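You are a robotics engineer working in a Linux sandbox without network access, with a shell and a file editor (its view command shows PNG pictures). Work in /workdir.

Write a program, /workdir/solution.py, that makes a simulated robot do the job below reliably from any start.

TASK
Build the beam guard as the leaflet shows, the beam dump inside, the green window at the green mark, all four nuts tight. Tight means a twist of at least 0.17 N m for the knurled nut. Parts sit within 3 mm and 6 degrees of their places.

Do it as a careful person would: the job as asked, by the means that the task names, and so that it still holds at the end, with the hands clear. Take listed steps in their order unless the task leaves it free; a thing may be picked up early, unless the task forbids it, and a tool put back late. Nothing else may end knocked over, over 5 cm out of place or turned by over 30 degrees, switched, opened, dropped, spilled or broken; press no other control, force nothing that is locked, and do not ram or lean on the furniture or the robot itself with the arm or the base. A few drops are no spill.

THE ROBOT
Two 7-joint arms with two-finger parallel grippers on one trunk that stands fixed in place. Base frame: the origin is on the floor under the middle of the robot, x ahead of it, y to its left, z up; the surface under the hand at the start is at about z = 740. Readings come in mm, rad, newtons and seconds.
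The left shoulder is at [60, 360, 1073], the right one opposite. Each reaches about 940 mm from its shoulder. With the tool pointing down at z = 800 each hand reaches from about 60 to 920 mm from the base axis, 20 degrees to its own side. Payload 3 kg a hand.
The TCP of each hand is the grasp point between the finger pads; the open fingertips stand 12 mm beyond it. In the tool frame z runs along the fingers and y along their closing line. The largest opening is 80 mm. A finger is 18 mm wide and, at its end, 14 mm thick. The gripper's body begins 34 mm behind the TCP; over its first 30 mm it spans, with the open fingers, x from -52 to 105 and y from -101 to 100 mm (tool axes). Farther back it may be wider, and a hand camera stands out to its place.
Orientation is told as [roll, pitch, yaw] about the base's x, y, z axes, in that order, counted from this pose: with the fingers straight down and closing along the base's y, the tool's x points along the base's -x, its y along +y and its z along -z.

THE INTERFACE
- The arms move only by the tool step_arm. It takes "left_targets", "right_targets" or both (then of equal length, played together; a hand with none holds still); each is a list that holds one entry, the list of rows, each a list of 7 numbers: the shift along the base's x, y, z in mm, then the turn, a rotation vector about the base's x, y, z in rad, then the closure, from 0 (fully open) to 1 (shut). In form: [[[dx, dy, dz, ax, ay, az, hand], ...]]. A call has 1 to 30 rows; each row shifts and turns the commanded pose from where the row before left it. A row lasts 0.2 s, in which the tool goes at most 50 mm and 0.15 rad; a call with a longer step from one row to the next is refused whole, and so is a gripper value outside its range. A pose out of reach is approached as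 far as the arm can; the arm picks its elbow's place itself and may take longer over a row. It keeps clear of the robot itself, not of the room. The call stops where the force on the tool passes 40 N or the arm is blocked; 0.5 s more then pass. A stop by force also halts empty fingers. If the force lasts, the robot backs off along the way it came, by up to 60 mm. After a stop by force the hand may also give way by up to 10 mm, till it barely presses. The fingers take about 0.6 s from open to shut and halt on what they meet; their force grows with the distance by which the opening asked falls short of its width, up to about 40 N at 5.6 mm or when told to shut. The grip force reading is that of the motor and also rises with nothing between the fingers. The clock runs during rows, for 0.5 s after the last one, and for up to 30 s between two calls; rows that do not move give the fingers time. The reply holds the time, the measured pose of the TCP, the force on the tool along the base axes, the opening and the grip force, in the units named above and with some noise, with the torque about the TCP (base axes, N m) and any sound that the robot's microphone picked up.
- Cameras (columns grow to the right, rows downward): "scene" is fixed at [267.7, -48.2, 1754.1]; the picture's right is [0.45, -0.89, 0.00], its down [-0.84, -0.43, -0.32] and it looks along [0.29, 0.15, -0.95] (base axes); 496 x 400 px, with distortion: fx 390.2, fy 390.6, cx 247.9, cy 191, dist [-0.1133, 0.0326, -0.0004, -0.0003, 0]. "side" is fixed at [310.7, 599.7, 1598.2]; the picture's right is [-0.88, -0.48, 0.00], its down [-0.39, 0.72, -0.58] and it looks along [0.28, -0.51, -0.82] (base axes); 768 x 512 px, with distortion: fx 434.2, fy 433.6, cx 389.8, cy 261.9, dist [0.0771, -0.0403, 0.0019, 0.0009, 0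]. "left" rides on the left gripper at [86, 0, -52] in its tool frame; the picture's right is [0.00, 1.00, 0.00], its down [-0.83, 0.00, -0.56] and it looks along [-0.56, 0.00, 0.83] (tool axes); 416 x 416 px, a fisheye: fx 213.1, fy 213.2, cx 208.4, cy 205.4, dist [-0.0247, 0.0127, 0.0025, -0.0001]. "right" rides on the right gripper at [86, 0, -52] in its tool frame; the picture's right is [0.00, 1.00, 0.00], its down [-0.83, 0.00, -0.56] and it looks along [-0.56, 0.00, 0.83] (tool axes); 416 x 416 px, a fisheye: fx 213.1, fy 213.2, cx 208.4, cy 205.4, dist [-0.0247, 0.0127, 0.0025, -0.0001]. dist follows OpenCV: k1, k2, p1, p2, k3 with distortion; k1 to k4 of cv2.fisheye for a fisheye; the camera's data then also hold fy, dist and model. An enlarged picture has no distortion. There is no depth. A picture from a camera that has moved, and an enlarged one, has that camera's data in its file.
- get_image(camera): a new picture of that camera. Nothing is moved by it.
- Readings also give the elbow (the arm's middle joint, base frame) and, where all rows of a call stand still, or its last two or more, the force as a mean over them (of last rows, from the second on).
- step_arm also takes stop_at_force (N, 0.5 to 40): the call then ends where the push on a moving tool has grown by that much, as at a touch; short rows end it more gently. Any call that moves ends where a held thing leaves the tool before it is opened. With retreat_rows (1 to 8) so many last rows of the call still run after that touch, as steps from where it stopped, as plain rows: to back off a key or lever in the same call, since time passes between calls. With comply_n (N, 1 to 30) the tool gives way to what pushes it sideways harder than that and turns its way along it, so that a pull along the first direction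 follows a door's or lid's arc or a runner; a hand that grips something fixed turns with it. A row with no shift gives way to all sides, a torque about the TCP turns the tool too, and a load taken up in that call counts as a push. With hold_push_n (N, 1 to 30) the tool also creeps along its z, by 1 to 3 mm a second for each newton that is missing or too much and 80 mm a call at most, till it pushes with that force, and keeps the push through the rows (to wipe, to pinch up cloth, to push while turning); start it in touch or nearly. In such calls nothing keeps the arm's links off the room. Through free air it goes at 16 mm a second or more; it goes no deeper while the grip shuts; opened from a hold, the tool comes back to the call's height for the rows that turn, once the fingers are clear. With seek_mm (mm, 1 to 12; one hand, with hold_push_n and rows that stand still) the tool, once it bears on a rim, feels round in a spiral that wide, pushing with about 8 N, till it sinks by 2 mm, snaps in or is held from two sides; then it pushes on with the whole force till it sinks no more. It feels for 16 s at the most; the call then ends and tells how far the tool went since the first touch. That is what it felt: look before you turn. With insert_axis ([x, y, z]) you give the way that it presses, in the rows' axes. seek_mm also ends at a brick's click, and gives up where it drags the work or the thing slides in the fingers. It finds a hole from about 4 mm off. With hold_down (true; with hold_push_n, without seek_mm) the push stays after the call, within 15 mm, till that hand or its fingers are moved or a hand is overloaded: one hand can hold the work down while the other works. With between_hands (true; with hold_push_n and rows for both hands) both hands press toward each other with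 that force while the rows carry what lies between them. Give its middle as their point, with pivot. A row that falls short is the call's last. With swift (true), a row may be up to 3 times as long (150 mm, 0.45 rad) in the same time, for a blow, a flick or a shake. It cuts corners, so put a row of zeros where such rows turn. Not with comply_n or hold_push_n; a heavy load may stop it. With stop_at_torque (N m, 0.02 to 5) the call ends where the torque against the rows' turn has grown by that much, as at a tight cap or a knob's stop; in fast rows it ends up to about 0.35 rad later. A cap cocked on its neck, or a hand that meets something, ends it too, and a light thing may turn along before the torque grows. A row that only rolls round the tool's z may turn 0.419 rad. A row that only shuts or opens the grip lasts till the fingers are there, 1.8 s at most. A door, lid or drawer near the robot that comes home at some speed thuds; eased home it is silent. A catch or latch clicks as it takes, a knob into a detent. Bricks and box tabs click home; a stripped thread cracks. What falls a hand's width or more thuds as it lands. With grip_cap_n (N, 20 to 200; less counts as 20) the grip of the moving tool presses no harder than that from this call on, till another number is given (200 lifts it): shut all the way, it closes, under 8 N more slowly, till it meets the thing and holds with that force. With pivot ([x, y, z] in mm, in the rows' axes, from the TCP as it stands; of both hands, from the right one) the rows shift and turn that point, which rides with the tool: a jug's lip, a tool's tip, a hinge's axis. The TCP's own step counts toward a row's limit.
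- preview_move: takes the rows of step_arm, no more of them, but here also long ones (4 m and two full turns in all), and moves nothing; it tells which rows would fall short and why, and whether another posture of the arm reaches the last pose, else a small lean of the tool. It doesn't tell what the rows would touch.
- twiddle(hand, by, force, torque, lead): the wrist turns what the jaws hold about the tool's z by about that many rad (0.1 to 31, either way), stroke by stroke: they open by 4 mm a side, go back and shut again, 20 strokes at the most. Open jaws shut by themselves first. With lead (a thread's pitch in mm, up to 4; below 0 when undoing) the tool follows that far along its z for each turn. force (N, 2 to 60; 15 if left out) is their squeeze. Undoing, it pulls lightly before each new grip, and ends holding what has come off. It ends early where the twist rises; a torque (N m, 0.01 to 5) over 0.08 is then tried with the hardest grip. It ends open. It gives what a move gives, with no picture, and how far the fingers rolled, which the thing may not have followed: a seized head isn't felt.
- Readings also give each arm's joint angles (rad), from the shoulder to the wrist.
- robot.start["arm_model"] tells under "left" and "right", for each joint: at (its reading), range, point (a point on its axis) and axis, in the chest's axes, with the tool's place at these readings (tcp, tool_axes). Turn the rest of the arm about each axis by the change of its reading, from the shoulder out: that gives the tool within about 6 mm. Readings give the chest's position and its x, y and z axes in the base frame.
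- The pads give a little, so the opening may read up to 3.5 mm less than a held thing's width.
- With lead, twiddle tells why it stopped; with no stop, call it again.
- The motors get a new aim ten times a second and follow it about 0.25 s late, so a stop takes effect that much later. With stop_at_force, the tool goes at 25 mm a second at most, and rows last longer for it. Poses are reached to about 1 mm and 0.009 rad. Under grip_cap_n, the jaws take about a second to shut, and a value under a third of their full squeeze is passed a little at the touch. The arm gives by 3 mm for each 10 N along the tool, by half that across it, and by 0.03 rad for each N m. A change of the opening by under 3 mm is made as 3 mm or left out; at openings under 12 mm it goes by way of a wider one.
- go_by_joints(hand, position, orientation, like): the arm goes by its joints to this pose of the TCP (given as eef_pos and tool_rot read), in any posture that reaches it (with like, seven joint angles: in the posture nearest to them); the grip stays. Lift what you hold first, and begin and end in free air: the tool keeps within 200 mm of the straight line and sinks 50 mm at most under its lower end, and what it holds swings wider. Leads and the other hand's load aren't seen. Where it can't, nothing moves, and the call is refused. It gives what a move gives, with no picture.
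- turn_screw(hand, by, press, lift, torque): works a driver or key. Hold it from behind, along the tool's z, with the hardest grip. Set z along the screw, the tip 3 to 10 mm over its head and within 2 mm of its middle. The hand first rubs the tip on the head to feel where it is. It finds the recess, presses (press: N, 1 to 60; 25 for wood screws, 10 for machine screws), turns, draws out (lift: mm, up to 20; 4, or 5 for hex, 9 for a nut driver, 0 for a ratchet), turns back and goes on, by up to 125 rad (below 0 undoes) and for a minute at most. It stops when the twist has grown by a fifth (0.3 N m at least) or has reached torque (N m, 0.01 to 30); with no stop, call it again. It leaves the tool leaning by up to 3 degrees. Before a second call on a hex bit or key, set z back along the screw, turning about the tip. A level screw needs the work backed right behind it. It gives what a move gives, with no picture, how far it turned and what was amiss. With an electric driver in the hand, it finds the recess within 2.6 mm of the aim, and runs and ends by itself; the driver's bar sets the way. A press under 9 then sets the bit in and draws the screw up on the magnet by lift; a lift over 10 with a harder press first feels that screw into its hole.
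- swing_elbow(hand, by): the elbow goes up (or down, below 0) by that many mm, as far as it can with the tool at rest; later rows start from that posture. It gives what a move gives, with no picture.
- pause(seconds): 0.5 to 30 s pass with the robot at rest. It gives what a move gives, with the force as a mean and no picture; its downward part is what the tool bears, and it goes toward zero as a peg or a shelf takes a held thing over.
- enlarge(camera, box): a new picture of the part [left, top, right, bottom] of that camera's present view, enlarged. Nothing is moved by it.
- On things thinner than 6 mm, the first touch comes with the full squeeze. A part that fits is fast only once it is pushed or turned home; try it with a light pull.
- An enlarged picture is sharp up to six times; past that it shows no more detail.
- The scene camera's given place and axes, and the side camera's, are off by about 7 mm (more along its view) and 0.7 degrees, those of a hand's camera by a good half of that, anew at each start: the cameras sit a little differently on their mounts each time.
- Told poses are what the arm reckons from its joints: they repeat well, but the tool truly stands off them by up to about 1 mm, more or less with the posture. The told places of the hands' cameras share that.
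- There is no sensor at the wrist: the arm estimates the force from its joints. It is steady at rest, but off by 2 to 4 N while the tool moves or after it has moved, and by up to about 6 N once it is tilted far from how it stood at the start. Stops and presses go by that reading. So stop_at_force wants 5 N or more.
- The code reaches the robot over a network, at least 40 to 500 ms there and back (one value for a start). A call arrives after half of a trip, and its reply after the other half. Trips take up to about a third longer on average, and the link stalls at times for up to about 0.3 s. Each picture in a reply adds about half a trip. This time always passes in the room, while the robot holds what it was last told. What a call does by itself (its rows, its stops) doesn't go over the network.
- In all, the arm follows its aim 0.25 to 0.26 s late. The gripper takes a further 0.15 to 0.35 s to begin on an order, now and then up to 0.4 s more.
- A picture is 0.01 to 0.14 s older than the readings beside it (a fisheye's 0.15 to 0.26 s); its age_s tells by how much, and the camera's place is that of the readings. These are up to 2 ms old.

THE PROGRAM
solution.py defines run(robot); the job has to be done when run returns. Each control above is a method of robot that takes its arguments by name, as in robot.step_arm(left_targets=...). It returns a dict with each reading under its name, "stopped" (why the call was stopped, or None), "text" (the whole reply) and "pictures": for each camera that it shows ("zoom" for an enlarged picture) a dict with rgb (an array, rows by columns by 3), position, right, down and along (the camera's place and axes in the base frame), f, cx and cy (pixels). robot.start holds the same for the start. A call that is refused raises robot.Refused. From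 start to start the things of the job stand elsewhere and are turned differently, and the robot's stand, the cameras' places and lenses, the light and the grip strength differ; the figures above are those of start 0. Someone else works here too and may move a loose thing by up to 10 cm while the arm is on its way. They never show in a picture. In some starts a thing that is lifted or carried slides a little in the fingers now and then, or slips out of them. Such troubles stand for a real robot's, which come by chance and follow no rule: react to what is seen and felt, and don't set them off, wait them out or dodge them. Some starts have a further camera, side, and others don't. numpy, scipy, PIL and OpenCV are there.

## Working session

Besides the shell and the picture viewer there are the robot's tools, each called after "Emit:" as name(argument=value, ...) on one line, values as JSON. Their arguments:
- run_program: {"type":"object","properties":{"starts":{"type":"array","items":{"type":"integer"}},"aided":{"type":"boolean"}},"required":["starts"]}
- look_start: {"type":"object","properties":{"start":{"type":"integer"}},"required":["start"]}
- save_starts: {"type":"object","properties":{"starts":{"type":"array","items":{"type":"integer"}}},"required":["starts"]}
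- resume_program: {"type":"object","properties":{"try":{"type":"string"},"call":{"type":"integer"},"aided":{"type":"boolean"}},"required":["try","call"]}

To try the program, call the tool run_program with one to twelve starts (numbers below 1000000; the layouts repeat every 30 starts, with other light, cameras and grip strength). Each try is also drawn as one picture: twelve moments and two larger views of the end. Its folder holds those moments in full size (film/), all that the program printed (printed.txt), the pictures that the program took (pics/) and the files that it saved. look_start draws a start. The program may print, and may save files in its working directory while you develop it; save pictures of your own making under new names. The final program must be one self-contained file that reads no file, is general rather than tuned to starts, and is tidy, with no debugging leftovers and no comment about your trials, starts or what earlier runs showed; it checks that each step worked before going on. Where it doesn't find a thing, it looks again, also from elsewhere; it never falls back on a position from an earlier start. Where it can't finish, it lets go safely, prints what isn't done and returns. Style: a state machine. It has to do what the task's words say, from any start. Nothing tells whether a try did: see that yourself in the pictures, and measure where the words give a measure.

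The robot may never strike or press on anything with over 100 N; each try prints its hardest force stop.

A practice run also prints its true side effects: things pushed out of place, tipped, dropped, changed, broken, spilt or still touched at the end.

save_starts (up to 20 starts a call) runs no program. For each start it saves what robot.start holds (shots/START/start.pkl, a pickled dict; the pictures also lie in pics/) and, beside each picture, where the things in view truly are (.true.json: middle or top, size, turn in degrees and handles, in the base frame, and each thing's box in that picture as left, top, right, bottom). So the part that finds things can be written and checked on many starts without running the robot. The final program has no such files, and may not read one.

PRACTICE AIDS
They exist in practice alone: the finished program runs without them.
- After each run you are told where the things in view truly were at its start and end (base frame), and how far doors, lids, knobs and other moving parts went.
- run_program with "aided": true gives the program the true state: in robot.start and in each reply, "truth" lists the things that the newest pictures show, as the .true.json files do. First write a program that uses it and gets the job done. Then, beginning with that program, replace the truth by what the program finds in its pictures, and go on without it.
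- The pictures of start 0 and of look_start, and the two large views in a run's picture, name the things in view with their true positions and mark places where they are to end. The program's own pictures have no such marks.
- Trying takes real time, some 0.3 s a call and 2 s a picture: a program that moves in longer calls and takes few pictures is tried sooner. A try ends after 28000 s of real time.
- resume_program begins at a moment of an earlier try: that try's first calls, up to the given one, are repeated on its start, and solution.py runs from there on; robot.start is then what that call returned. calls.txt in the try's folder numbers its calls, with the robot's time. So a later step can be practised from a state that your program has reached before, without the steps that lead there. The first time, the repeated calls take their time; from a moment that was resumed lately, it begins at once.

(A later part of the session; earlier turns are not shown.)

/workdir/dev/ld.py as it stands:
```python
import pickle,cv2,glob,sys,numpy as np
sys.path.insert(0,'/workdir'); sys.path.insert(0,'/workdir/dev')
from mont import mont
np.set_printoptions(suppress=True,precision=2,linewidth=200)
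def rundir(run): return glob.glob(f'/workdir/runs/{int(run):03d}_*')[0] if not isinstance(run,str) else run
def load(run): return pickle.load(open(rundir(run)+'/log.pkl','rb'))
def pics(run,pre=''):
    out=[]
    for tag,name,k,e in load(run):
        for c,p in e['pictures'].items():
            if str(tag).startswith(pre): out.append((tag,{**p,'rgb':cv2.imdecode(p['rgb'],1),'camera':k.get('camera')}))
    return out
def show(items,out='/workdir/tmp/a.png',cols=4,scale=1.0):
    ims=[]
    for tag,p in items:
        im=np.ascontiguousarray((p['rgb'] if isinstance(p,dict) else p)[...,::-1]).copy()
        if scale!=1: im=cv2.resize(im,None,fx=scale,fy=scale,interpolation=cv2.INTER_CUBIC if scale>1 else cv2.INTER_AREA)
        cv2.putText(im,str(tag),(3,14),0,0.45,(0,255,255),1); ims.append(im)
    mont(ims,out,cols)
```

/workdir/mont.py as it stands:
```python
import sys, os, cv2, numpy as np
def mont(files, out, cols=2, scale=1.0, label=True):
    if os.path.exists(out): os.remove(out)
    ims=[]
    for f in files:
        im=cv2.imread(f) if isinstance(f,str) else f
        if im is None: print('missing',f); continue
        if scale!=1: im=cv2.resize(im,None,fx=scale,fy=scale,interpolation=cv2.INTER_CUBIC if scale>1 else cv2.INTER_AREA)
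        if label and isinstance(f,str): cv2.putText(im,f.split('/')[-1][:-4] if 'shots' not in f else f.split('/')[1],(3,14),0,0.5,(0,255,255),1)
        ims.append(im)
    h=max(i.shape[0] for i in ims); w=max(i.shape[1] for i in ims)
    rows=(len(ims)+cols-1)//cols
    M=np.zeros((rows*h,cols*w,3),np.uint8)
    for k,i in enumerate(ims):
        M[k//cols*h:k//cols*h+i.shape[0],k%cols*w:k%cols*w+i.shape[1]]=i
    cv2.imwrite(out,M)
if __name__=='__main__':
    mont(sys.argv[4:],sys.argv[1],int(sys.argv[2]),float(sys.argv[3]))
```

View /workdir/tmp/a.png

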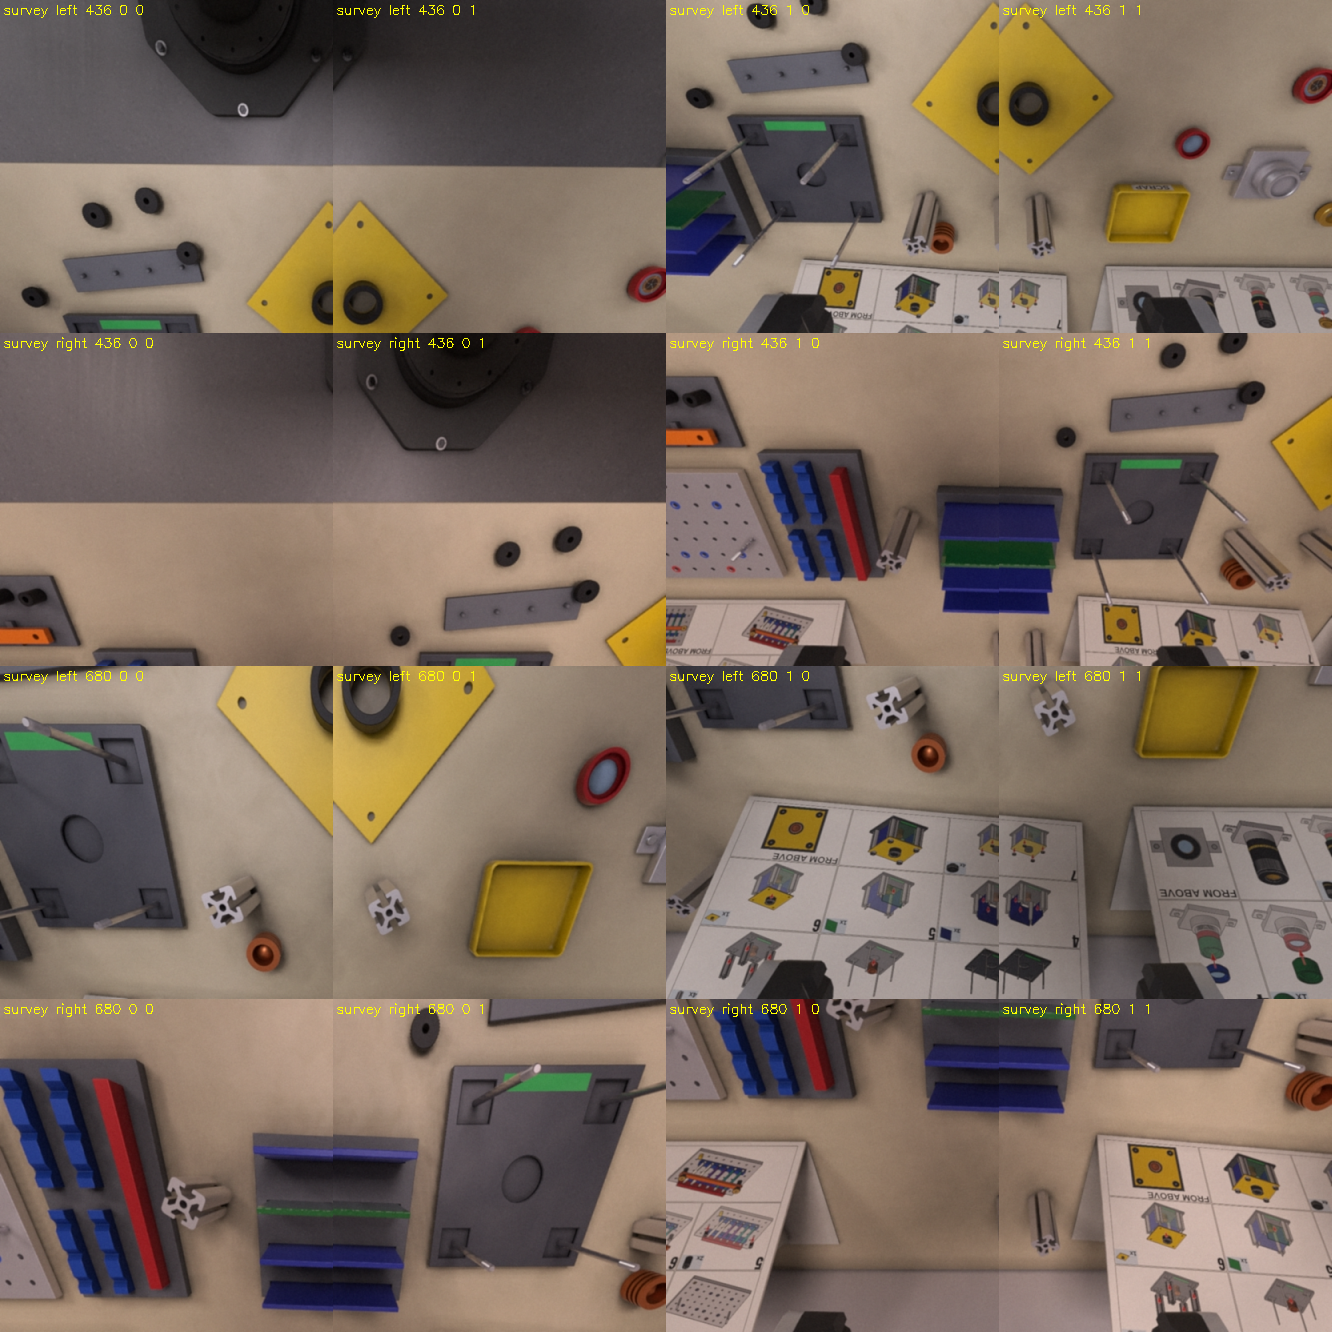

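```bash
cd /workdir/dev; cat > t4.py <<'EOF'
from ld import *
from scipy.spatial.transform import Rotation
for run in (6,'/workdir/runs/007_start15','/workdir/runs/007_start9'):
  for side in('left','right'):
    A=[];b=[];ax=[]
    for tag,name,k,e in load(run):
        if side+'_eef_pos' in e: p=np.array(e[side+'_eef_pos']); R=Rotation.from_euler('xyz',e[side+'_tool_rot']).as_matrix(); new=True
        elif k.get('camera')==side and new:
            pic=list(e['pictures'].values())[0]; new=False
            A.append(np.hstack([R,np.eye(3)])); b.append(pic['position']-p); ax.append(R.T@np.array([pic['right'],pic['along']]).T)
    A=np.vstack(A); b=np.concatenate(b)
    if run==6:
        x=np.linalg.lstsq(A,b,rcond=1e-3)[0]; print(side,x,(A@x-b).reshape(-1,3).std(0),np.mean(ax,0).T*1000)
    else: print((b-A[:,:3]@[-86.4,0,52]).reshape(-1,3))
EOF
python3 t4.py
cat > vis.py <<'EOF'
import cv2
import numpy as np
from scipy.spatial.transform import Rotation

TABLE = 740.0
LIGHT = np.ones(3) / 3
DARK = -LIGHT
ANY = np.zeros(3)
GREEN = np.array([-0.5, 1.0, -0.5])
YELLOW = np.array([0.5, 0.5, -1.0])
BLUE = -YELLOW
RED = np.array([1.0, -0.5, -0.5])
inv = np.linalg.inv


def frame(x=0.0, y=0.0, z=0.0, yaw=0.0, pitch=0.0, roll=0.0):
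    pose = np.eye(4)
    pose[:3, :3] = Rotation.from_euler("xyz", [roll, pitch, yaw]).as_matrix()
    pose[:3, 3] = x, y, z
    return pose


def twist(step):
    pose = frame(*step[:3])
    pose[:3, :3] = Rotation.from_rotvec(step[3:]).as_matrix()
    return pose


def untwist(pose):
    return np.r_[pose[:3, 3], Rotation.from_matrix(pose[:3, :3]).as_rotvec()]


def apply(pose, points):
    return np.asarray(points, float) @ pose[:3, :3].T + pose[:3, 3]


def yaw_of(pose):
    return np.arctan2(pose[1, 0] - pose[0, 1], pose[0, 0] + pose[1, 1])


def wrap(angle, period=2 * np.pi):
    return (angle + period / 2) % period - period / 2


def unit(v):
    return v / np.maximum(np.linalg.norm(v, axis=-1, keepdims=True), 1e-9)


def corners(half):
    return np.array([[x, y, z] for x in (-1, 1) for y in (-1, 1) for z in (-1, 1)]) * np.asarray(half, float)


MOUNT = frame(-86.4, 0, 52.0, np.pi / 2) @ frame(roll=np.pi - np.arcsin(0.5627))


class View:
    def __init__(self, picture, pose):
        self.pose, self.picture = pose, picture
        self.log = np.log(picture["rgb"].astype(np.float32) + 12)
        self.f = np.array([picture["f"], picture.get("fy", picture["f"])])
        self.centre = np.array([picture["cx"], picture["cy"]])
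        self.size = np.array(self.log.shape[1::-1])

    @property
    def eye(self):
        return self.pose[:3, 3]

    def project(self, points):
        q = (points - self.eye) @ self.pose[:3, :3]
        if self.picture.get("model") == "fisheye":
            r = np.maximum(np.hypot(q[..., :1], q[..., 1:2]), 1e-9)
            t = np.arctan2(r, q[..., 2:])
            return q[..., :2] * t * np.polyval([*self.picture["dist"][::-1], 1], t * t) / r * self.f + self.centre
        return q[..., :2] / np.maximum(q[..., 2:], 1e-3) * self.f + self.centre

    def sample(self, points):
        at = self.project(points)
        grid = np.clip(at - 0.5, -9, 9999).astype(np.float32).reshape(len(at), -1, 2)
        colour = cv2.remap(self.log, grid, None, cv2.INTER_LINEAR, borderMode=cv2.BORDER_REPLICATE)
        return colour.reshape(*at.shape[:-1], 3), np.minimum(at, self.size - at).min(-1)


def told_pose(picture):
    pose = frame(*picture["position"])
    pose[:3, :3] = Rotation.from_matrix(np.column_stack([picture[k] for k in ("right", "down", "along")])).as_matrix()
    return pose


def line(a, b, tone, pitch=3.0):
    a, b = np.array(a, float), np.array(b, float)
    n = max(1, round(np.linalg.norm(b - a) / pitch))
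    along = (np.arange(n)[:, None] + 0.5) / n
    return np.hstack([a + along * (b - a), np.tile(np.r_[unit(b - a), tone], (n, 1))])


def polygon(xy, z, tone, pitch=3.0):
    return np.vstack([line([*xy[i - 1], z], [*xy[i], z], tone, pitch) for i in range(len(xy))])


def rectangle(x, y, hx, hy):
    return [(x - hx, y - hy), (x + hx, y - hy), (x + hx, y + hy), (x - hx, y + hy)]


def circle(x, y, z, r, tone, n=36):
    a = (np.arange(n) + 0.5) * 2 * np.pi / n
    c, s = np.cos(a), np.sin(a)
    return np.column_stack([x + r * c, y + r * s, z + 0 * a, -s, c, 0 * a, np.tile(tone, (n, 1))])


def flanks(x, y, low, high, r, eye, tone, pitch=3.0):
    d = eye[:2] - (x, y)
    toward, aside = np.arctan2(d[1], d[0]), np.arccos(min(r / np.linalg.norm(d), 1))
    right, left = ((x + r * np.cos(toward + s * aside), y + r * np.sin(toward + s * aside)) for s in (1, -1))
    return np.vstack([line([*right, low], [*right, high], tone, pitch), line([*left, high], [*left, low], tone, pitch)])


def slab(hx, hy, low, high, eye, tone, pitch):
    edges = []
    for k, (out, half) in enumerate([(hx, hy), (hy, hx)] * 2):
        turn = frame(yaw=k * np.pi / 2)
        z = low if (eye @ turn[:3, :3])[0] > out else high
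        edges.append(line(*apply(turn, [[out, 2 - half, z], [out, half - 2, z]]), tone, pitch))
    return np.vstack(edges)


def moved(pose, edges):
    return np.hstack([apply(pose, edges[:, :3]), edges[:, 3:6] @ pose[:3, :3].T, edges[:, 6:]])


def hidden(points, eye, solids):
    blocked = np.zeros(len(points), bool)
    for pose, half in solids:
        back = inv(pose)
        origin = apply(back, eye)
        ray = apply(back, points) - origin
        ray[np.abs(ray) < 1e-9] = 1e-9
        a, b = (-np.asarray(half) - origin) / ray, (np.asarray(half) - origin) / ray
        enter, leave = np.minimum(a, b).max(1), np.maximum(a, b).min(1)
        blocked |= (enter < leave) & (leave > 0) & (enter < 1 - 3 / np.linalg.norm(ray, axis=1))
    return blocked


def find_edges(view, edges, reach):
    points, along, tone = edges[:, :3], edges[:, 3:6], edges[:, 6:]
    ray = points - view.eye
    side = unit(np.cross(along, ray))
    pixel = (ray @ view.pose[:3, 2]) ** 2 / np.linalg.norm(ray, axis=1) / view.f[0]
    half = np.maximum(reach, 2.5 * pixel)
    n = int(np.clip(np.ceil(np.median(half / pixel) / 0.8), 4, 24))
    across = np.arange(-n - 3, n + 4) * (half / n)[:, None]
    ahead = np.arange(-2, 3) * np.maximum(pixel, 0.2)[:, None]
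    colour, margin = view.sample(points[:, None, None] + across[:, :, None, None] * side[:, None, None]
                                 + ahead[:, None, :, None] * unit(np.cross(ray, side))[:, None, None])
    profile = colour.mean(2)
    slope = (2 * (profile[:, 3:-1] - profile[:, 1:-3]) + profile[:, 4:] - profile[:, :-4]) / 3
    rise = np.where(tone.any(1)[:, None], (slope * tone[:, None]).sum(2), np.linalg.norm(slope, axis=2) / 1.7)
    peaks = np.where((rise[:, 1:-1] >= rise[:, :-2]) & (rise[:, 1:-1] > rise[:, 2:]), rise[:, 1:-1], -1)
    k = np.argmax(peaks * np.exp(-0.7 * (np.arange(-n, n + 1) / n) ** 2), 1)
    i = np.arange(len(k))
    a, b, c = rise[i, k], rise[i, k + 1], rise[i, k + 2]
    offset = (k - n + np.clip(0.5 * (a - c) / np.minimum(a - 2 * b + c, -1e-9), -0.5, 0.5)) * half / n
    seen = margin[:, n + 3, 2] > 3
    return side, offset, np.clip(peaks[i, k] / 0.06 - 0.5, 0, 1) * seen, seen, pixel


def solve(jacobian, offset, weight, scale, error, spread):
    step = np.zeros(len(spread))
    for soft in (4, 2, 1, 1, 1):
        w = weight / (1 + ((jacobian @ step - offset) / (soft * scale)) ** 2) ** 2 / (3 * scale) ** 2
        firm = 1 / np.maximum(spread, 1e-7) ** 2
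        step = np.linalg.solve(jacobian.T @ (w[:, None] * jacobian) + np.diag(firm), jacobian.T @ (w * offset) - firm * error)
    return step


def fit(views, shape, guess, spread, reaches, solids=()):
    pose, support = guess, 0.0
    for reach in reaches:
        rows = []
        for view in views:
            model = shape(apply(inv(pose), view.eye))
            edges = moved(pose, model)
            side, offset, weight, seen, pixel = find_edges(view, edges, reach)
            seen &= ~hidden(edges[:, :3], view.eye, solids)
            normal = side @ pose[:3, :3]
            rows.append(np.column_stack([normal, np.cross(model[:, :3], normal), offset, weight, pixel])[seen])
        rows = np.vstack(rows)
        if len(rows) < 12:
            return guess, 0.0
        jacobian, (offset, weight, pixel) = rows[:, :6], rows[:, 6:].T
        step = solve(jacobian, offset, weight, np.maximum(reach / 3, 0.7 * pixel), untwist(inv(guess) @ pose), np.array(spread))
        pose = pose @ twist(step)
        support = np.mean(weight * (np.abs(jacobian @ step - offset) < np.maximum(0.4, pixel)))
    return pose, support


RODS = [(62, 62), (-62, 62), (-62, -62), (62, -62)]
ROD_TOP = 125.0


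def rod_edges(x, y, eye, low=30):
    return np.vstack([flanks(x, y, low, ROD_TOP - 18, 3, eye, ANY, 8), flanks(x, y, ROD_TOP - 15, ROD_TOP - 2, 3, eye, ANY, 2),
                      circle(x, y, ROD_TOP, 2, ANY, 10)])


def plate_shape(eye):
    return np.vstack([slab(88, 88, -14, 0, eye, DARK, 6), polygon(rectangle(0, -76, 40, 6), 0, GREEN)])


def base_shape(eye):
    return np.vstack([plate_shape(eye), *(rod_edges(x, y, eye) for x, y in RODS)])


def profile_outline():
    quarter = [(3.1, 15), (3.1, 11.8), (7.05, 11.8), (7.05, 9.95), (3.4, 5.9), (-3.4, 5.9), (-7.05, 9.95), (-7.05, 11.8),
               (-3.1, 11.8), (-3.1, 15), (-12, 15), (-14.1, 14.1), (-15, 12)]
    return [apply(frame(yaw=k * np.pi / 2), [x, y, 0])[:2] for k in range(4) for x, y in quarter]


POST_TOP = np.vstack([polygon(profile_outline(), 0, ANY, 2), circle(0, 0, 0, 3.4, DARK, 12)])
DUMP_TOP = np.vstack([circle(0, 0, 0, 20, ANY), circle(0, 0, 0, 13, DARK, 24)])
EOF
cat > t5.py <<'EOF'
from ld import *
from vis import *
print(MOUNT)
def draw(v,shape,pose,col=(255,0,0),im=None,solids=()):
    im=v.picture['rgb'].copy() if im is None else im
    P=apply(pose,shape(apply(inv(pose),v.eye))[:,:3]); P=P[~hidden(P,v.eye,solids)]
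    for u in v.project(P):
        if np.abs(u).max()<3000: cv2.circle(im,(int((u[0]-.5)*16),int((u[1]-.5)*16)),12,col,-1,cv2.LINE_AA,4)
    return im
def calibrate(shots,base,prior=(3,3,3,.006,.006,.006)):
    fix=np.eye(4)
    for reach in (8,5,3,1.5,1,0.7):
        rows=[]
        for v,hand in shots:
            v.pose=hand@MOUNT@fix
            model=base_shape(apply(inv(base),v.eye)); edges=moved(base,model)
            side,off,w,seen,pixel=find_edges(v,edges,reach)
            n=side@base[:3,:3]; m=side@v.pose[:3,:3]
            rows.append(np.column_stack([n,np.cross(model[:,:3],n),-m,-np.cross(apply(inv(v.pose),edges[:,:3]),m),off,w,pixel])[seen])
        rows=np.vstack(rows); J=rows[:,:12]; off,w,pixel=rows[:,12:].T
        s=solve(J,off,w,np.maximum(reach/3,.7*pixel),np.r_[np.zeros(6),untwist(fix)],np.array([50,50,0,0,0,1,*prior]))
        base=base@twist(s[:6]); fix=fix@twist(s[6:])
    for v,hand in shots: v.pose=hand@MOUNT@fix
    return MOUNT@fix,base,np.mean(w*(np.abs(J@s-off)<np.maximum(.4,pixel)))
if __name__=='__main__':
  D=dict(pics(6)); sc=np.array([1,1,1,1000,1000,1000])
  for side in('left','right'):
    for ks in((0,1,2,5,6,7),(0,1,5),(0,5),(1,6)):
        shots=[(View(D[f'cal {side} {k}'],None),told_pose(D[f'cal {side} {k}'])@inv(MOUNT)) for k in ks]
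        m,base,sup=calibrate(shots,frame(590,39,754,np.radians(-87)))
        print(side,ks,(m-MOUNT)[:3,3],Rotation.from_matrix(m[:3,:3]@MOUNT[:3,:3].T).as_rotvec()*1000,untwist(base),sup)
        if len(ks)==6: M=m
    for k in range(8):
        p=D[f'cal {side} {k}']; v=View(p,told_pose(p)@inv(MOUNT)@M)
        b,s=fit([v],base_shape,base,(5,5,5,.0,.0,.1),(3,1.5,1,.7)); b6,s=fit([v],base_shape,base,(5,5,5,.02,.02,.1),(3,1.5,1,.7))
        print(k,untwist(inv(base)@b)*sc,untwist(inv(base)@b6)*sc,round(s,2))
    if side=='left':
        out=[]
        for k,shape,g in(('part slotted post 3 86',lambda e:POST_TOP,frame(751,254,850,np.radians(-40))),('part slotted post 3 0',lambda e:POST_TOP,frame(751,254,850,np.radians(-40))),('part beam dump 0 86',lambda e:DUMP_TOP,frame(663,267,776)),('part beam dump 0 0',lambda e:DUMP_TOP,frame(663,267,776))):
            v=View(D[k],told_pose(D[k])@inv(MOUNT)@M); b,s=fit([v],shape,g,(5,5,5,0,0,.1),(2,1.5,1,.7,.5)); print(k,untwist(b),s); out.append((k,draw(v,shape,b)))
        show(out)
EOF
time python3 t5.py
```

```text
left [-86.5   -0.09  52.3   -0.01  -0.06  -0.5 ] [0.12 0.13 0.21] [[  -0.63 1000.      1.38]
 [ 562.63    1.49 -826.7 ]]
right [-86.25   0.05  51.83  -0.97   0.61   0.43] [0.14 0.11 0.13] [[  -0.6  1000.01    0.4 ]
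 [ 562.32    0.65 -826.9 ]]
[[-1.1  0.  -0.9]
 [-1.1  0.  -0.8]]
[[-0.2 -0.9  0.5]
 [-0.5 -1.   0.4]]
[[-0.1 -0.3 -0.1]
 [ 0.   0.  -0.2]]
[[-0.7 -0.8  0.3]
 [-0.9 -0.7  0.2]]
[[  0.     0.83   0.56 -86.4 ]
 [  1.    -0.    -0.     0.  ]
 [  0.     0.56  -0.83  52.  ]
 [  0.     0.     0.     1.  ]]
left (0, 1, 2, 5, 6, 7) [-4.16 -0.09  4.62] [5.88 7.55 1.41] [590.47  39.89 754.     0.     0.    -1.51] 0.8997158982592108
left (0, 1, 5) [-4.19  0.1   4.6 ] [5.61 7.38 0.09] [590.49  39.95 754.     0.    -0.    -1.51] 0.9112162762138366
left (0, 5) [-4.21  0.07  4.63] [ 5.7   7.12 -0.03] [590.45  39.99 754.     0.    -0.    -1.51] 0.9155316706687117
left (1, 6) [-4.19 -0.13  4.58] [ 6.    7.55 -0.03] [590.44  39.73 754.     0.     0.    -1.51] 0.9064960284264891
0 [-0.18  0.04  0.03  0.    0.    1.52] [-0.2   0.06  0.06  1.03  0.31  1.63] 0.95
1 [-0.03  0.07  0.09 -0.    0.    1.43] [-0.03  0.07  0.09 -0.05 -0.04  1.49] 0.92
2 [ 0.02  0.09 -0.21 -0.    0.    2.01] [ 0.01  0.08 -0.2  -0.17  0.3   1.98] 0.89
3 [ 0.52 -0.22 -0.28  0.    0.    1.19] [ 0.5  -0.16 -0.15  1.4   1.08  1.02] 0.92
4 [-0.23  0.15 -0.33 -0.   -0.    2.22] [-0.35 -0.14 -0.04 -2.77  1.02  2.12] 0.73
5 [-0.33 -0.01 -0.18  0.    0.    2.07] [-0.37  0.01 -0.14  0.48  0.9   2.13] 0.89
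6 [ 0.04 -0.07 -0.07 -0.    0.    1.36] [-0.03 -0.08 -0.1  -0.23  1.32  1.44] 0.89
7 [-0.23  0.1   0.1  -0.    0.    1.84] [-0.23  0.08  0.07 -0.45  0.05  2.  ] 0.88
part slotted post 3 86 [751.12 254.48 850.32   0.    -0.    -0.69] 0.9083923458432157
part slotted post 3 0 [751.05 254.72 850.24  -0.    -0.    -0.69] 0.9372436010550398
part beam dump 0 86 [663.84 266.69 775.5    0.    -0.     0.  ] 1.0
part beam dump 0 0 [663.77 267.48 775.78  -0.    -0.    -0.  ] 0.9905411381274462
right (0, 1, 2, 5, 6, 7) [-2.85 -3.79 -1.86] [ 0.21 -3.59  4.14] [589.16  40.28 754.    -0.     0.    -1.52] 0.8559617363441799
right (0, 1, 5) [-2.81 -3.56 -1.7 ] [ 0.2  -3.01 -0.54] [589.    40.33 754.    -0.     0.    -1.52] 0.8844745888929286
right (0, 5) [-2.73 -3.55 -1.68] [ 0.01 -2.89 -0.5 ] [588.95  40.3  754.    -0.     0.    -1.52] 0.8671284231292706
right (1, 6) [-2.71 -3.87 -1.96] [ 0.8  -3.   -0.56] [589.24  40.31 754.    -0.     0.    -1.52] 0.8548487702819836
0 [ 0.02 -0.23 -0.09 -0.    0.    5.64] [ 0.   -0.24 -0.11 -0.65  0.35  5.75] 0.91
1 [-0.1  -0.09 -0.22  0.   -0.    5.11] [-0.09 -0.08 -0.21  0.14 -0.66  5.31] 0.92
2 [ 0.03  0.02 -0.3  -0.    0.    4.45] [ 0.02  0.01 -0.31 -0.3   0.38  4.39] 0.88
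3 [ 1.42 -0.05 -0.24 -0.   -0.    3.48] [ 1.47 -0.09 -0.37 -1.14 -1.57  3.63] 0.84
4 [-0.36 -0.16 -0.72 -0.   -0.    5.29] [-0.35 -0.15 -0.67 -0.27 -0.67  5.57] 0.69
5 [-0.03 -0.26 -0.07 -0.    0.    3.99] [-0.09 -0.28 -0.12 -0.51  1.02  4.02] 0.82
6 [ 0.12  0.11  0.46 -0.    0.    4.02] [ 0.08  0.08  0.38 -0.45  1.2   4.28] 0.77
7 [ 0.28 -0.03  0.13 -0.    0.    4.58] [ 0.17 -0.05  0.13 -0.46  1.98  4.92] 0.85
real	0m5.665s
user	0m4.995s
sys	0m0.149s
```

```bash
cd /workdir/dev; cat >> vis.py <<'EOF'


def block(hx, hy, height, eye, tone, pitch, creases=False):
    half, middle, axes = np.array([hx, hy, height / 2]), np.array([0, 0, -height / 2]), np.eye(3)
    faces = [sign * axis for axis in axes for sign in (1, -1)]
    shown = [(eye - middle) @ face > half @ np.abs(face) for face in faces]
    edges = [np.empty((0, 9))]
    for i, face in enumerate(faces):
        for j, other in enumerate(faces):
            if shown[i] and face @ other == 0 and (not shown[j] or (creases and i < j)):
                at, along = middle + (face + other) * half, np.cross(face, other) * (half - 0.7)
                edges.append(line(at - along, at + along, ANY if shown[j] else tone, min(pitch, np.linalg.norm(along) / 2)))
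    return np.vstack(edges)


def drum(r, height, eye, tone, n=48):
    edges = [flanks(0, 0, 1 - height, -1, r, eye, tone, 2)] if np.hypot(*eye[:2]) > r + 1 else []
    for z, up in ((0, 1), (-height, -1)):
        rim = circle(0, 0, z, r, tone, n)
        wall = ((eye - rim[:, :3])[:, :2] * rim[:, :2]).sum(1) > 0
        cap = (eye[2] - z) * up > 0
        rim[:, 3:6] *= up if cap else -up
        edges.append(rim[wall != cap])
    return np.vstack(edges)


def nut_shape(eye):
    return np.vstack([drum(12.15, 14, eye, DARK, 70), circle(0, 0, 0, 3.25, DARK, 16)])


def roof_shape(eye):
    return np.vstack([moved(frame(z=-28), block(79, 79, 3, eye, YELLOW, 6)), circle(0, 0, 0, 23, ANY),
                      *(circle(x, y, -28, 4, BLUE, 12) for x, y in RODS)])
EOF
cat > arm0.py <<'EOF'
import pickle
np.set_printoptions(suppress=True,precision=2,linewidth=200)
class Rec:
    def __init__(s,robot):
        s.robot=robot; s.start=robot.start; s.Refused=robot.Refused; s.log=[]; s.tag=None; s.truth=robot.start.get('truth'); s.n=0
    def __getattr__(s,name):
        def call(**k):
            d=getattr(s.robot,name)(**k); s.n+=1
            if d.get('truth'): s.truth=d['truth']
            e={a:b for a,b in d.items() if a!='pictures'}
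            e['pictures']={c:{**p,'rgb':cv2.imencode('.png',p['rgb'])[1]} for c,p in d.get('pictures',{}).items()}
            s.log.append((s.tag,name,k,e)); return d
        return call
    def save(s): pickle.dump(s.log,open('log.pkl','wb'))
LENS={'f':213.1,'fy':213.2,'cx':208.4,'cy':205.4,'dist':[-0.0247, 0.0127, 0.0025, -0.0001],'model':'fisheye','rgb':np.zeros((416,416,3),np.uint8)}
class Arm:
    def __init__(s,robot,side):
        s.robot,s.side=robot,side; s.mount=MOUNT; s.closure=0.0; s.offset=np.zeros(3); s.lens=View(LENS,np.eye(4)); s.read(robot.start); s.aim=s.pose.copy()
    def read(s,d):
        s.d=d; s.pose=frame(*(d[s.side+'_eef_pos']+s.offset),*d[s.side+'_tool_rot'][::-1]); s.force=np.array(d[s.side+'_ft_force']); s.gap=d[s.side+'_finger_gap']
    def go(s,goal=None,step=40,turn=0.14,gap=None,rest=0,yaw=None,**k):
        goal=s.aim if goal is None else goal
        if gap is not None: s.closure=float(np.clip(1-gap/80,0,1))
        dp=goal[:3,3]-s.aim[:3,3]; rv=Rotation.from_matrix(goal[:3,:3]@s.aim[:3,:3].T).as_rotvec()
        n=int(max(1,np.ceil(np.linalg.norm(dp)/step),np.ceil(np.linalg.norm(rv)/turn)))
        rows=[[*map(float,dp/n),*map(float,rv/n),s.closure]]*n+[[0]*6+[s.closure]]*rest
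        while rows:
            d=s.robot.step_arm(**{s.side+'_targets':[rows[:30]]},**k); s.read(d); rows=rows[30:]
            if d['stopped']: break
        e=untwist(inv(goal)@s.pose)
        s.aim=s.pose.copy() if d['stopped'] or np.linalg.norm(e[:3])>3 or k.keys()&{'comply_n','hold_push_n'} else goal@twist(e*0.2)
        return d
    def window(s,lo,hi,tag=None):
        s.robot.tag=tag
        u=s.lens.project(np.stack([*np.meshgrid(np.linspace(lo[0],hi[0],5),np.linspace(lo[1],hi[1],5)),np.ones((5,5))],-1))
        b=np.clip(np.round([u[:,0,0].max(),u[0,:,1].max(),u[:,-1,0].min(),u[-1,:,1].min()]),0,416)
        p=s.robot.enlarge(camera=s.side,box=[int(x) for x in b])['pictures']['zoom']; s.robot.tag=None
        hand=told_pose(p)@inv(MOUNT); de=0.3*(hand-s.pose)[:3,3]; s.offset=s.offset+de; s.pose[:3,3]+=de; s.aim[:3,3]+=de
        v=View(p,hand@s.mount); v.hand=hand; s.robot.log[-1][3]['mount']=s.mount; return v
    def zoom(s,P,tag=None):
        q=apply(inv(s.pose@s.mount),P); n=q[:,:2]/np.maximum(q[:,2:],1)
        return s.window(np.clip(n.min(0),-1.3,0.9),np.clip(n.max(0),-0.9,1.3),tag)
    def raw(s,tag=None):
        s.robot.tag=tag; s.robot.get_image(camera=s.side); s.robot.tag=None
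def calibrate(views,base,prior=(3,3,3,.006,.006,.006)):
    fix=np.eye(4)
    for reach in (8,5,3,1.5,1,0.7):
        rows=[]
        for v in views:
            v.pose=v.hand@MOUNT@fix
            model=base_shape(apply(inv(base),v.eye)); edges=moved(base,model)
            side,off,w,seen,pixel=find_edges(v,edges,reach)
            n=side@base[:3,:3]; m=side@v.pose[:3,:3]
            rows.append(np.column_stack([n,np.cross(model[:,:3],n),-m,-np.cross(apply(inv(v.pose),edges[:,:3]),m),off,w,pixel])[seen])
        rows=np.vstack(rows); J=rows[:,:12]; off,w,pixel=rows[:,12:].T
        s=solve(J,off,w,np.maximum(reach/3,.7*pixel),np.r_[np.zeros(6),untwist(fix)],np.array([50,50,0,0,0,1,*prior]))
        base=base@twist(s[:6]); fix=fix@twist(s[6:])
    return MOUNT@fix,base,np.mean(w*(np.abs(J@s-off)<np.maximum(.4,pixel)))
def up(p,dz): return frame(z=dz)@p
def at(p,z): return up(p,z-p[2,3])
def near(p,yaw,period): return p@frame(yaw=np.round((yaw-yaw_of(p))/period)*period)
def S(p): return np.r_[p[:3,3],np.degrees(Rotation.from_matrix(p[:3,:3]).as_euler('xyz'))]
def run(robot):
    robot=Rec(robot)
    try: main(robot)
    finally: robot.save()
EOF
cat > p1.py <<'EOF'
def main(robot):
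    T=list(robot.truth); get=lambda n,i,z:(lambda t:frame(*t['centre'][:2],z,np.radians(t['yaw'])))([t for t in T if t['name']==n][i])
    L=Arm(robot,'left'); A=Arm(robot,'right'); Q=np.pi/2
    base=get('guard base',0,754); B={}
    def park(a): a.go(at(a.aim,1060)); a.go(frame(400,480 if a is L else -480,1080,yaw_of(a.aim)/2))
    def rep(a,d,t): print(robot.n,t,d['time_s'],d['stopped'],S(a.pose),a.force,d[a.side+'_wrist_torque'],a.gap,d[a.side+'_grasp_force'],[l for l in d['text'].split('\n') if not l.startswith(('left_','right_','time','chest','left j','right j'))])
    park(A)
    for a,s in((L,1),(A,-1)):
        vs=[]
        for yaw,dy in((0,60),(0,-60),(-s*1.6,0),(-s*3.0,0),(-s*1.6,0)):
            a.go(frame(*base[:2,3],990,yaw)@frame(50,dy),rest=3); vs.append(a.zoom(apply(base,corners([92,92,0])),'cal'))
        a.mount,B[a],sup=calibrate(vs,base); print(a.side,(a.mount-MOUNT)[:3,3],S(B[a]),sup); a.go(frame(500,s*100,1050)); park(a)
    def pick(a,g,shape,half,depth,gap,name,hover=70,spread=(5,5,2,0,0,.1)):
        a.go(at(a.aim,1000)); a.go(at(g,1000),gap=gap); a.go(up(g,hover),rest=3)
        v=a.zoom(apply(g,corners(half)),'pick '+name); p,s=fit([v],shape,g,spread,(2,1.5,1,.7,.5)); print(name,S(p),s)
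        h=up(p,-depth); a.go(up(h,25)); rep(a,a.go(h,stop_at_force=8),'down'); rep(a,a.go(gap=0,rest=2),'shut')
        held=inv(a.pose)@p; a.go(up(a.aim,30),step=10); a.go(at(a.aim,1010),rest=2); rep(a,a.d,'lifted'); a.raw('held raw '+name); return held
    def see_base(a,name):
        v=a.zoom(apply(B[a],corners([92,92,0])),'base '+name); p,s=fit([v],base_shape,B[a],(5,5,2,0,0,.1),(2,1.5,1,.7)); print('base',S(p),s)
    def insert(a,goal,start,name,gap):
        a.go(at(goal,a.aim[2,3])); a.go(up(goal,start+5),rest=2); a.raw('over raw '+name); a.window((-.35,-.25),(.35,.55),'over '+name)
        for dx,dy in((0,0),(0,.6),(0,-.6),(.8,0),(-.8,0)):
            g=goal@frame(dx,dy); a.go(up(g,start+3),rest=1)
            d=a.go(up(g,start-10),step=2,stop_at_force=6); rep(a,d,'enter')
            if not d['stopped']: break
        else: raise SystemExit
        d=a.go(up(g,-3),step=5,stop_at_force=10); rep(a,d,'seat'); print('above goal',a.pose[2,3]-goal[2,3]); a.raw('seated raw '+name)
        if a.pose[2,3]-goal[2,3]>8: raise SystemExit
        a.go(gap=gap,rest=3); a.go(at(a.aim,1000),rest=2); see_base(a,name)
    held=pick(L,get('beam dump',0,776)@frame(yaw=np.radians(107)),lambda e:DUMP_TOP,(26,26,0),8,62,'dump',hover=110,spread=(5,5,2,0,0,0))
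    L.window((-.4,.0),(.4,.8),'held dump')
    insert(L,near(up(B[L],31),0,Q)@inv(held),5,'dump',62)
    for i,a,k in((3,L,0),(0,A,1),(1,A,3),(2,A,2)):
        if i==0: park(L)
        held=pick(a,near(get('slotted post',i,850),0,Q),lambda e:POST_TOP,(22,22,0),4,52,f'post{i}')
        a.window((-.35,-.15),(.35,.55),f'held post{i}')
        insert(a,near(B[a]@frame(*RODS[[1,0,2,3][k]],105),0,Q)@inv(held),130,f'post{i}',52)
    for nm,i,k in(('guard panel',0,2),('guard panel',1,1),('guard panel',2,3),('laser window',0,0)):
        tone=BLUE if k else GREEN
        held=pick(A,near(get(nm,i,850),Q,np.pi),lambda e:block(53,2.5,104,e,tone,3,True),(60,20,0),3,22,f'panel{k}',hover=110)
        A.window((-.35,-.6),(.35,.7),f'held panel{k}')
        insert(A,near(B[A]@frame(yaw=k*Q)@frame(0,-62,104),0.8,np.pi)@inv(held),105,f'panel{k}',22)
    park(A)
    held=pick(L,near(get('guard roof',0,771),0,Q),roof_shape,(85,85,0),8,70,'roof',hover=150)
    L.window((-1.2,-1.1),(1.2,.8),'held roof')
    insert(L,near(up(B[L],105+31),0,Q)@inv(held),20,'roof',70)
    g=get('knurled nut',0,754); held=pick(L,frame(*g[:3,3]),nut_shape,(18,18,5),-1,45,'nut',spread=(5,5,2,0,0,0))
    L.window((-.25,.2),(.25,.7),'held nut')
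    goal=near(B[L]@frame(*RODS[2],125+14),0,Q)@inv(held)
    L.go(at(goal,1000)); L.go(up(goal,6),rest=2); L.window((-.3,.05),(.3,.65),'over nut'); print(S(goal))
    rep(L,L.go(up(goal,-10),step=1,stop_at_force=6),'nut down');L.window((-.3,.05),(.3,.65),'on nut')
EOF
cat vis.py arm0.py p1.py > ../solution.py
```

```text
(no output)
```

Emit:
run_program(starts=[0], aided=true)

```text
start 0: the program ran to its end; ended at 82 s after 53 calls; force stops 0; side effects: guard dump is still touched; picture: runs/008_start0/film.png
truly, at the start (base frame, mm): guard base middle [590.0, 39.0, 809.0], turned -87.0 degrees; beam dump middle [663.0, 267.0, 758.0], turned -107.0 degrees; guard panel middle [660.0, -135.0, 798.0], turned -90.0 degrees; guard panel middle [534.0, -135.0, 798.0], turned -90.0 degrees; guard panel middle [618.0, -135.0, 798.0], turned -90.0 degrees; laser window middle [576.0, -135.0, 798.0], turned -90.0 degrees; slotted post middle [633.0, -252.0, 795.0], turned -58.0 degrees; slotted post middle [390.0, -141.0, 795.0], turned -40.0 degrees; slotted post middle [455.0, -65.0, 795.0], turned 148.0 degrees; slotted post middle [751.0, 254.0, 795.0], turned -40.0 degrees; guard roof middle [416.0, 331.0, 755.0], turned 18.0 degrees; knurled nut middle [337.0, 162.0, 747.0], turned -78.0 degrees; knurled nut middle [445.0, 121.0, 755.0], turned -97.0 degrees; knurled nut middle [363.0, 37.0, 747.0], turned 69.0 degrees; knurled nut middle [368.0, -51.0, 747.0], turned 153.0 degrees; end stop middle [567.0, -330.0, 767.0], turned 0.0 degrees
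truly, at the end (base frame, mm): guard base middle [590.0, 39.0, 809.0], turned -87.0 degrees; beam dump middle [590.0, 39.0, 766.0], turned -104.0 degrees; guard panel middle [660.0, -135.0, 798.0], turned -90.0 degrees; guard panel middle [534.0, -135.0, 798.0], turned -90.0 degrees; guard panel middle [618.0, -135.0, 798.0], turned -90.0 degrees; laser window middle [576.0, -135.0, 798.0], turned -90.0 degrees; slotted post middle [633.0, -252.0, 795.0], turned -58.0 degrees; slotted post middle [390.0, -141.0, 795.0], turned -40.0 degrees; slotted post middle [455.0, -65.0, 795.0], turned 148.0 degrees; slotted post middle [751.0, 254.0, 795.0], turned -40.0 degrees; guard roof middle [416.0, 331.0, 755.0], turned 18.0 degrees; knurled nut middle [337.0, 162.0, 747.0], turned -78.0 degrees; knurled nut middle [445.0, 121.0, 755.0], turned -97.0 degrees; knurled nut middle [363.0, 37.0, 747.0], turned 69.0 degrees; knurled nut middle [368.0, -51.0, 747.0], turned 153.0 degrees; nut board middle [443.0, 100.0, 747.0], turned -97.0 degrees
792
34 down 58.1 None [663.63 266.81 767.83   0.11   0.17   0.17] [-0.5  0.3  1.3] [-0.07, 0.09, 0.19] 61.9 0.1 []
35 shut 59.7 None [663.53 266.51 768.03  -0.29   0.     0.23] [0.5 1.5 2.1] [-0.18, 0.19, 0.08] 39.8 39.8 []
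37 lifted 63.1 None [ 663.53  267.11 1010.43   -0.29    0.      0.23] [ 0.2  1.3 -2.5] [-0.22, 0.19, -0.08] 39.8 39.5 []
45 enter 70.5 stopped in row 7 (left hand): the force on the tool changed by as much as was asked; the commanded pose now lies on the row's line, as far along as the tool got [590.16  39.8  776.35  -0.29   0.     3.09] [ 0.7  1.3 -0.4] [-0.11, 0.12, 0.09] 39.8 39.8 ["stopped in row 7 (left hand): the force on the tool changed by as much as was asked; the commanded pose now lies on the row's line, as far along as the tool got"]
47 enter 73.6 stopped in row 7 (left hand): the force on the tool changed by as much as was asked; the commanded pose now lies on the row's line, as far along as the tool got [590.36  39.8  776.35  -0.29   0.     3.09] [ 0.3 -0.7 -2. ] [0.03, 0.05, 0.04] 39.8 39.5 ["stopped in row 7 (left hand): the force on the tool changed by as much as was asked; the commanded pose now lies on the row's line, as far along as the tool got"]
49 enter 76.2 stopped in row 5 (left hand): the force on the tool changed by as much as was asked; the commanded pose now lies on the row's line, as far along as the tool got [589.86  38.8  780.25  -0.4    0.     3.61] [-1.5  0.  -1.3] [-0.05, -0.06, -0.07] 39.8 40.1 ["stopped in row 5 (left hand): the force on the tool changed by as much as was asked; the commanded pose now lies on the row's line, as far along as the tool got"]
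51 enter 79.1 stopped in row 7 (left hand): the force on the tool changed by as much as was asked; the commanded pose now lies on the row's line, as far along as the tool got [591.36  39.6  776.25   0.11   0.23   3.09] [-0.5  1.1 -1.7] [-0.08, 0.08, 0.14] 39.8 40.1 ["stopped in row 7 (left hand): the force on the tool changed by as much as was asked; the commanded pose now lies on the row's line, as far along as the tool got"]
53 enter 82.1 stopped in row 7 (left hand): the force on the tool changed by as much as was asked; the commanded pose now lies on the row's line, as far along as the tool got [589.86  39.   776.15  -0.4   -0.29   3.21] [ 0.5 -0.5 -1.5] [0.02, 0.14, 0.19] 39.8 40.0 ["stopped in row 7 (left hand): the force on the tool changed by as much as was asked; the commanded pose now lies on the row's line, as far along as the tool got"]
```

```bash
cd /workdir; grep -v -e ' down ' -e lifted runs/008*/printed.txt | cut -c1-260
```

```text
left [-4.02  0.22  5.03] [590.56  39.92 754.    -0.     0.   -87.  ] 0.9371485536602043
right [-2.28 -3.79 -1.26] [589.01  40.48 754.    -0.    -0.   -86.95] 0.9123111268036326
dump [664.01 267.06 775.87  -0.     0.    -0.  ] 0.9887159496545792
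35 shut 59.7 None [663.53 266.51 768.03  -0.29   0.     0.23] [0.5 1.5 2.1] [-0.18, 0.19, 0.08] 39.8 39.8 []
45 enter 70.5 stopped in row 7 (left hand): the force on the tool changed by as much as was asked; the commanded pose now lies on the row's line, as far along as the tool got [590.16  39.8  776.35  -0.29   0.     3.09] [ 0.7  1.3 -0.4] [-0.11, 0.12, 0.09] 39.8
47 enter 73.6 stopped in row 7 (left hand): the force on the tool changed by as much as was asked; the commanded pose now lies on the row's line, as far along as the tool got [590.36  39.8  776.35  -0.29   0.     3.09] [ 0.3 -0.7 -2. ] [0.03, 0.05, 0.04] 39.8 
49 enter 76.2 stopped in row 5 (left hand): the force on the tool changed by as much as was asked; the commanded pose now lies on the row's line, as far along as the tool got [589.86  38.8  780.25  -0.4    0.     3.61] [-1.5  0.  -1.3] [-0.05, -0.06, -0.07] 39
51 enter 79.1 stopped in row 7 (left hand): the force on the tool changed by as much as was asked; the commanded pose now lies on the row's line, as far along as the tool got [591.36  39.6  776.25   0.11   0.23   3.09] [-0.5  1.1 -1.7] [-0.08, 0.08, 0.14] 39.8
53 enter 82.1 stopped in row 7 (left hand): the force on the tool changed by as much as was asked; the commanded pose now lies on the row's line, as far along as the tool got [589.86  39.   776.15  -0.4   -0.29   3.21] [ 0.5 -0.5 -1.5] [0.02, 0.14, 0.19] 39.8 
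```

```bash
cd /workdir/dev; python3 - <<'EOF'
s=open('p1.py').read()
s=s.replace("up(B[L],31),0,Q)@inv(held),5,","up(B[L],30),0,Q)@inv(held),6,").replace("[k]],105)","[k]],104)").replace("inv(held),130,","inv(held),131,").replace("inv(held),105,","inv(held),104,").replace("105+31),0,Q)@inv(held),20","104+31),0,Q)@inv(held),21")
s=s.replace("up(g,start-10)","up(g,max(start-10,1.5))")
s=s.replace("d['stopped'],S(","str(d['stopped'])[:16],S(").replace("'time','chest'","'time','stopped','chest'")
open('p1.py','w').write(s)
EOF
cat vis.py arm0.py p1.py > ../solution.py
```

```text
(no output)
```

Emit:
run_program(starts=[0], aided=true)

```text
start 0: the program ran to its end; ended at 349 s after 268 calls; force stops 0; side effects: guard nut is still touched; picture: runs/009_start0/film.png
truly, at the start (base frame, mm): guard base middle [590.0, 39.0, 809.0], turned -87.0 degrees; beam dump middle [663.0, 267.0, 758.0], turned -107.0 degrees; guard panel middle [660.0, -135.0, 798.0], turned -90.0 degrees; guard panel middle [534.0, -135.0, 798.0], turned -90.0 degrees; guard panel middle [618.0, -135.0, 798.0], turned -90.0 degrees; laser window middle [576.0, -135.0, 798.0], turned -90.0 degrees; slotted post middle [633.0, -252.0, 795.0], turned -58.0 degrees; slotted post middle [390.0, -141.0, 795.0], turned -40.0 degrees; slotted post middle [455.0, -65.0, 795.0], turned 148.0 degrees; slotted post middle [751.0, 254.0, 795.0], turned -40.0 degrees; guard roof middle [416.0, 331.0, 755.0], turned 18.0 degrees; knurled nut middle [337.0, 162.0, 747.0], turned -78.0 degrees; knurled nut middle [445.0, 121.0, 755.0], turned -97.0 degrees; knurled nut middle [363.0, 37.0, 747.0], turned 69.0 degrees; knurled nut middle [368.0, -51.0, 747.0], turned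 153.0 degrees; end stop middle [567.0, -330.0, 767.0], turned 0.0 degrees
truly, at the end (base frame, mm): guard base middle [590.0, 40.0, 809.0], turned -87.0 degrees; beam dump middle [590.0, 40.0, 766.0], turned -103.0 degrees; guard panel middle [652.0, 43.0, 806.0], turned -87.0 degrees; guard panel middle [594.0, -22.0, 806.0], turned -177.0 degrees; guard panel middle [587.0, 102.0, 806.0], turned -177.0 degrees; laser window middle [528.0, 36.0, 806.0], turned -87.0 degrees; slotted post middle [655.0, -19.0, 804.0], turned -87.0 degrees; slotted post middle [531.0, -25.0, 804.0], turned 2.0 degrees; slotted post middle [525.0, 99.0, 804.0], turned -176.0 degrees; slotted post middle [649.0, 105.0, 804.0], turned 3.0 degrees; guard roof middle [590.0, 39.0, 874.0], turned 3.0 degrees; knurled nut middle [524.0, 98.0, 877.0], turned -73.0 degrees; knurled nut middle [445.0, 121.0, 755.0], turned -97.0 degrees; knurled nut middle [363.0, 37.0, 747.0], turned 69.0 degrees; knurled nut middle [368.0, -51.0, 747.0], turned 153.0 degrees; nut board middle [443.0, 100.0, 747.0], turned -97.0 degrees
32    0.11   -0.06   90.41] [ 0.1  1.6 -1.4] [-0.18, 0.01, -0.02] 4.3 39.6 []
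201 enter 263.1 None [585.21 101.89 947.38   0.29  -0.11   3.09] [ 0.5  1.9 -0.6] [-0.19, 0.09, 0.04] 4.3 40.1 []
202 seat 267.6 None [586.41 101.69 853.38   0.29  -0.23   3.09] [-0.3  0.2  2.6] [-0.11, 0.06, 0.09] 4.3 40.0 []
above goal -0.5088309825652004
base [589.08  40.09 754.06   0.    -0.   -86.79] 0.5696324903627146
panel0 [ 575.3  -133.53  850.43    0.     -0.     90.5 ] 0.5217113672641286
212 down 279.3 None [ 575.63 -132.96  847.58    0.11    0.     90.41] [-0.3  0.5 -1.3] [-0.14, 0.04, 0.04] 22.3 0.0 []
213 shut 280.9 None [ 575.83 -133.06  847.78    0.11    0.17   90.47] [-1.   1.4 -1.4] [-0.13, 0.01, 0.08] 4.3 40.5 []
215 lifted 283.8 None [ 575.23 -133.16 1009.88    0.      0.06   90.47] [ 0.4  0.  -1.9] [-0.06, 0.06, -0.09] 4.3 39.9 []
223 enter 289.9 None [527.99  37.21 948.82   0.23  -0.11  93.28] [ 1.8  0.4 -0.3] [-0.08, 0.21, 0.04] 4.3 39.9 []
224 seat 294.5 None [528.19  37.31 855.82   0.17   0.11  93.22] [-2.9 -2.8  3.7] [0.02, 0.14, 0.1] 4.3 40.6 []
above goal 0.4702495171850387
base [588.96  40.81 753.93   0.    -0.   -86.83] 0.5072691889755434
roof [416.22 331.07 771.77   0.    -0.    18.13] 0.6253114451153748
236 down 310.9 None [416.59 331.19 763.65   0.     0.    17.99] [-1.   0.1  1.4] [-0.09, 0.0, 0.12] 69.8 0.1 []
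237 shut 313.0 None [416.49 331.09 763.65   0.     0.    18.11] [-0.6  0.3  1. ] [-0.14, 0.04, 0.0] 49.9 39.9 []
239 lifted 316.3 None [ 415.99  331.39 1010.25    0.      0.     18.11] [-0.3  0.6 -2.3] [-0.19, 0.09, -0.21] 49.9 40.4 []
247 enter 323.5 None [591.    39.64 891.81  -0.11   0.     3.09] [-0.9  0.3 -0.8] [-0.16, 0.15, 0.06] 49.9 39.8 []
248 seat 324.6 None [591.7   39.04 882.61   0.    -0.11   3.09] [-1.3  1.2  8.8] [-0.89, 0.24, -0.14] 49.9 40.4 []
above goal 1.7225294967885247
base [590.11  39.69 753.97  -0.     0.   -86.79] 0.3318114469203165
nut [337.66 162.34 754.34   0.    -0.    -0.  ] 0.686316265502856
258 down 336.5 None [337.45 163.05 755.24   0.11   0.     0.17] [-0.7  0.4  1.9] [-0.07, -0.06, 0.17] 44.9 0.0 []
259 shut 338.1 None [337.45 162.95 755.24   0.11   0.    -0.11] [-0.6  0.6  1.9] [-0.12, 0.06, 0.11] 23.5 40.2 []
261 lifted 341.4 None [ 337.35  163.05 1009.94    0.11    0.     -0.11] [-1.7 -0.4  0.3] [-0.06, -0.01, -0.05] 23.5 39.2 []
[524.78  98.79 893.9    0.11   0.     3.12]
267 nut down 349.0 stopped in row 1 [525.08  98.55 886.68   0.     0.     2.98] [ 0.5 -0.9  1.6] [-0.03, 0.03, -0.03] 23.5 40.7 []
```

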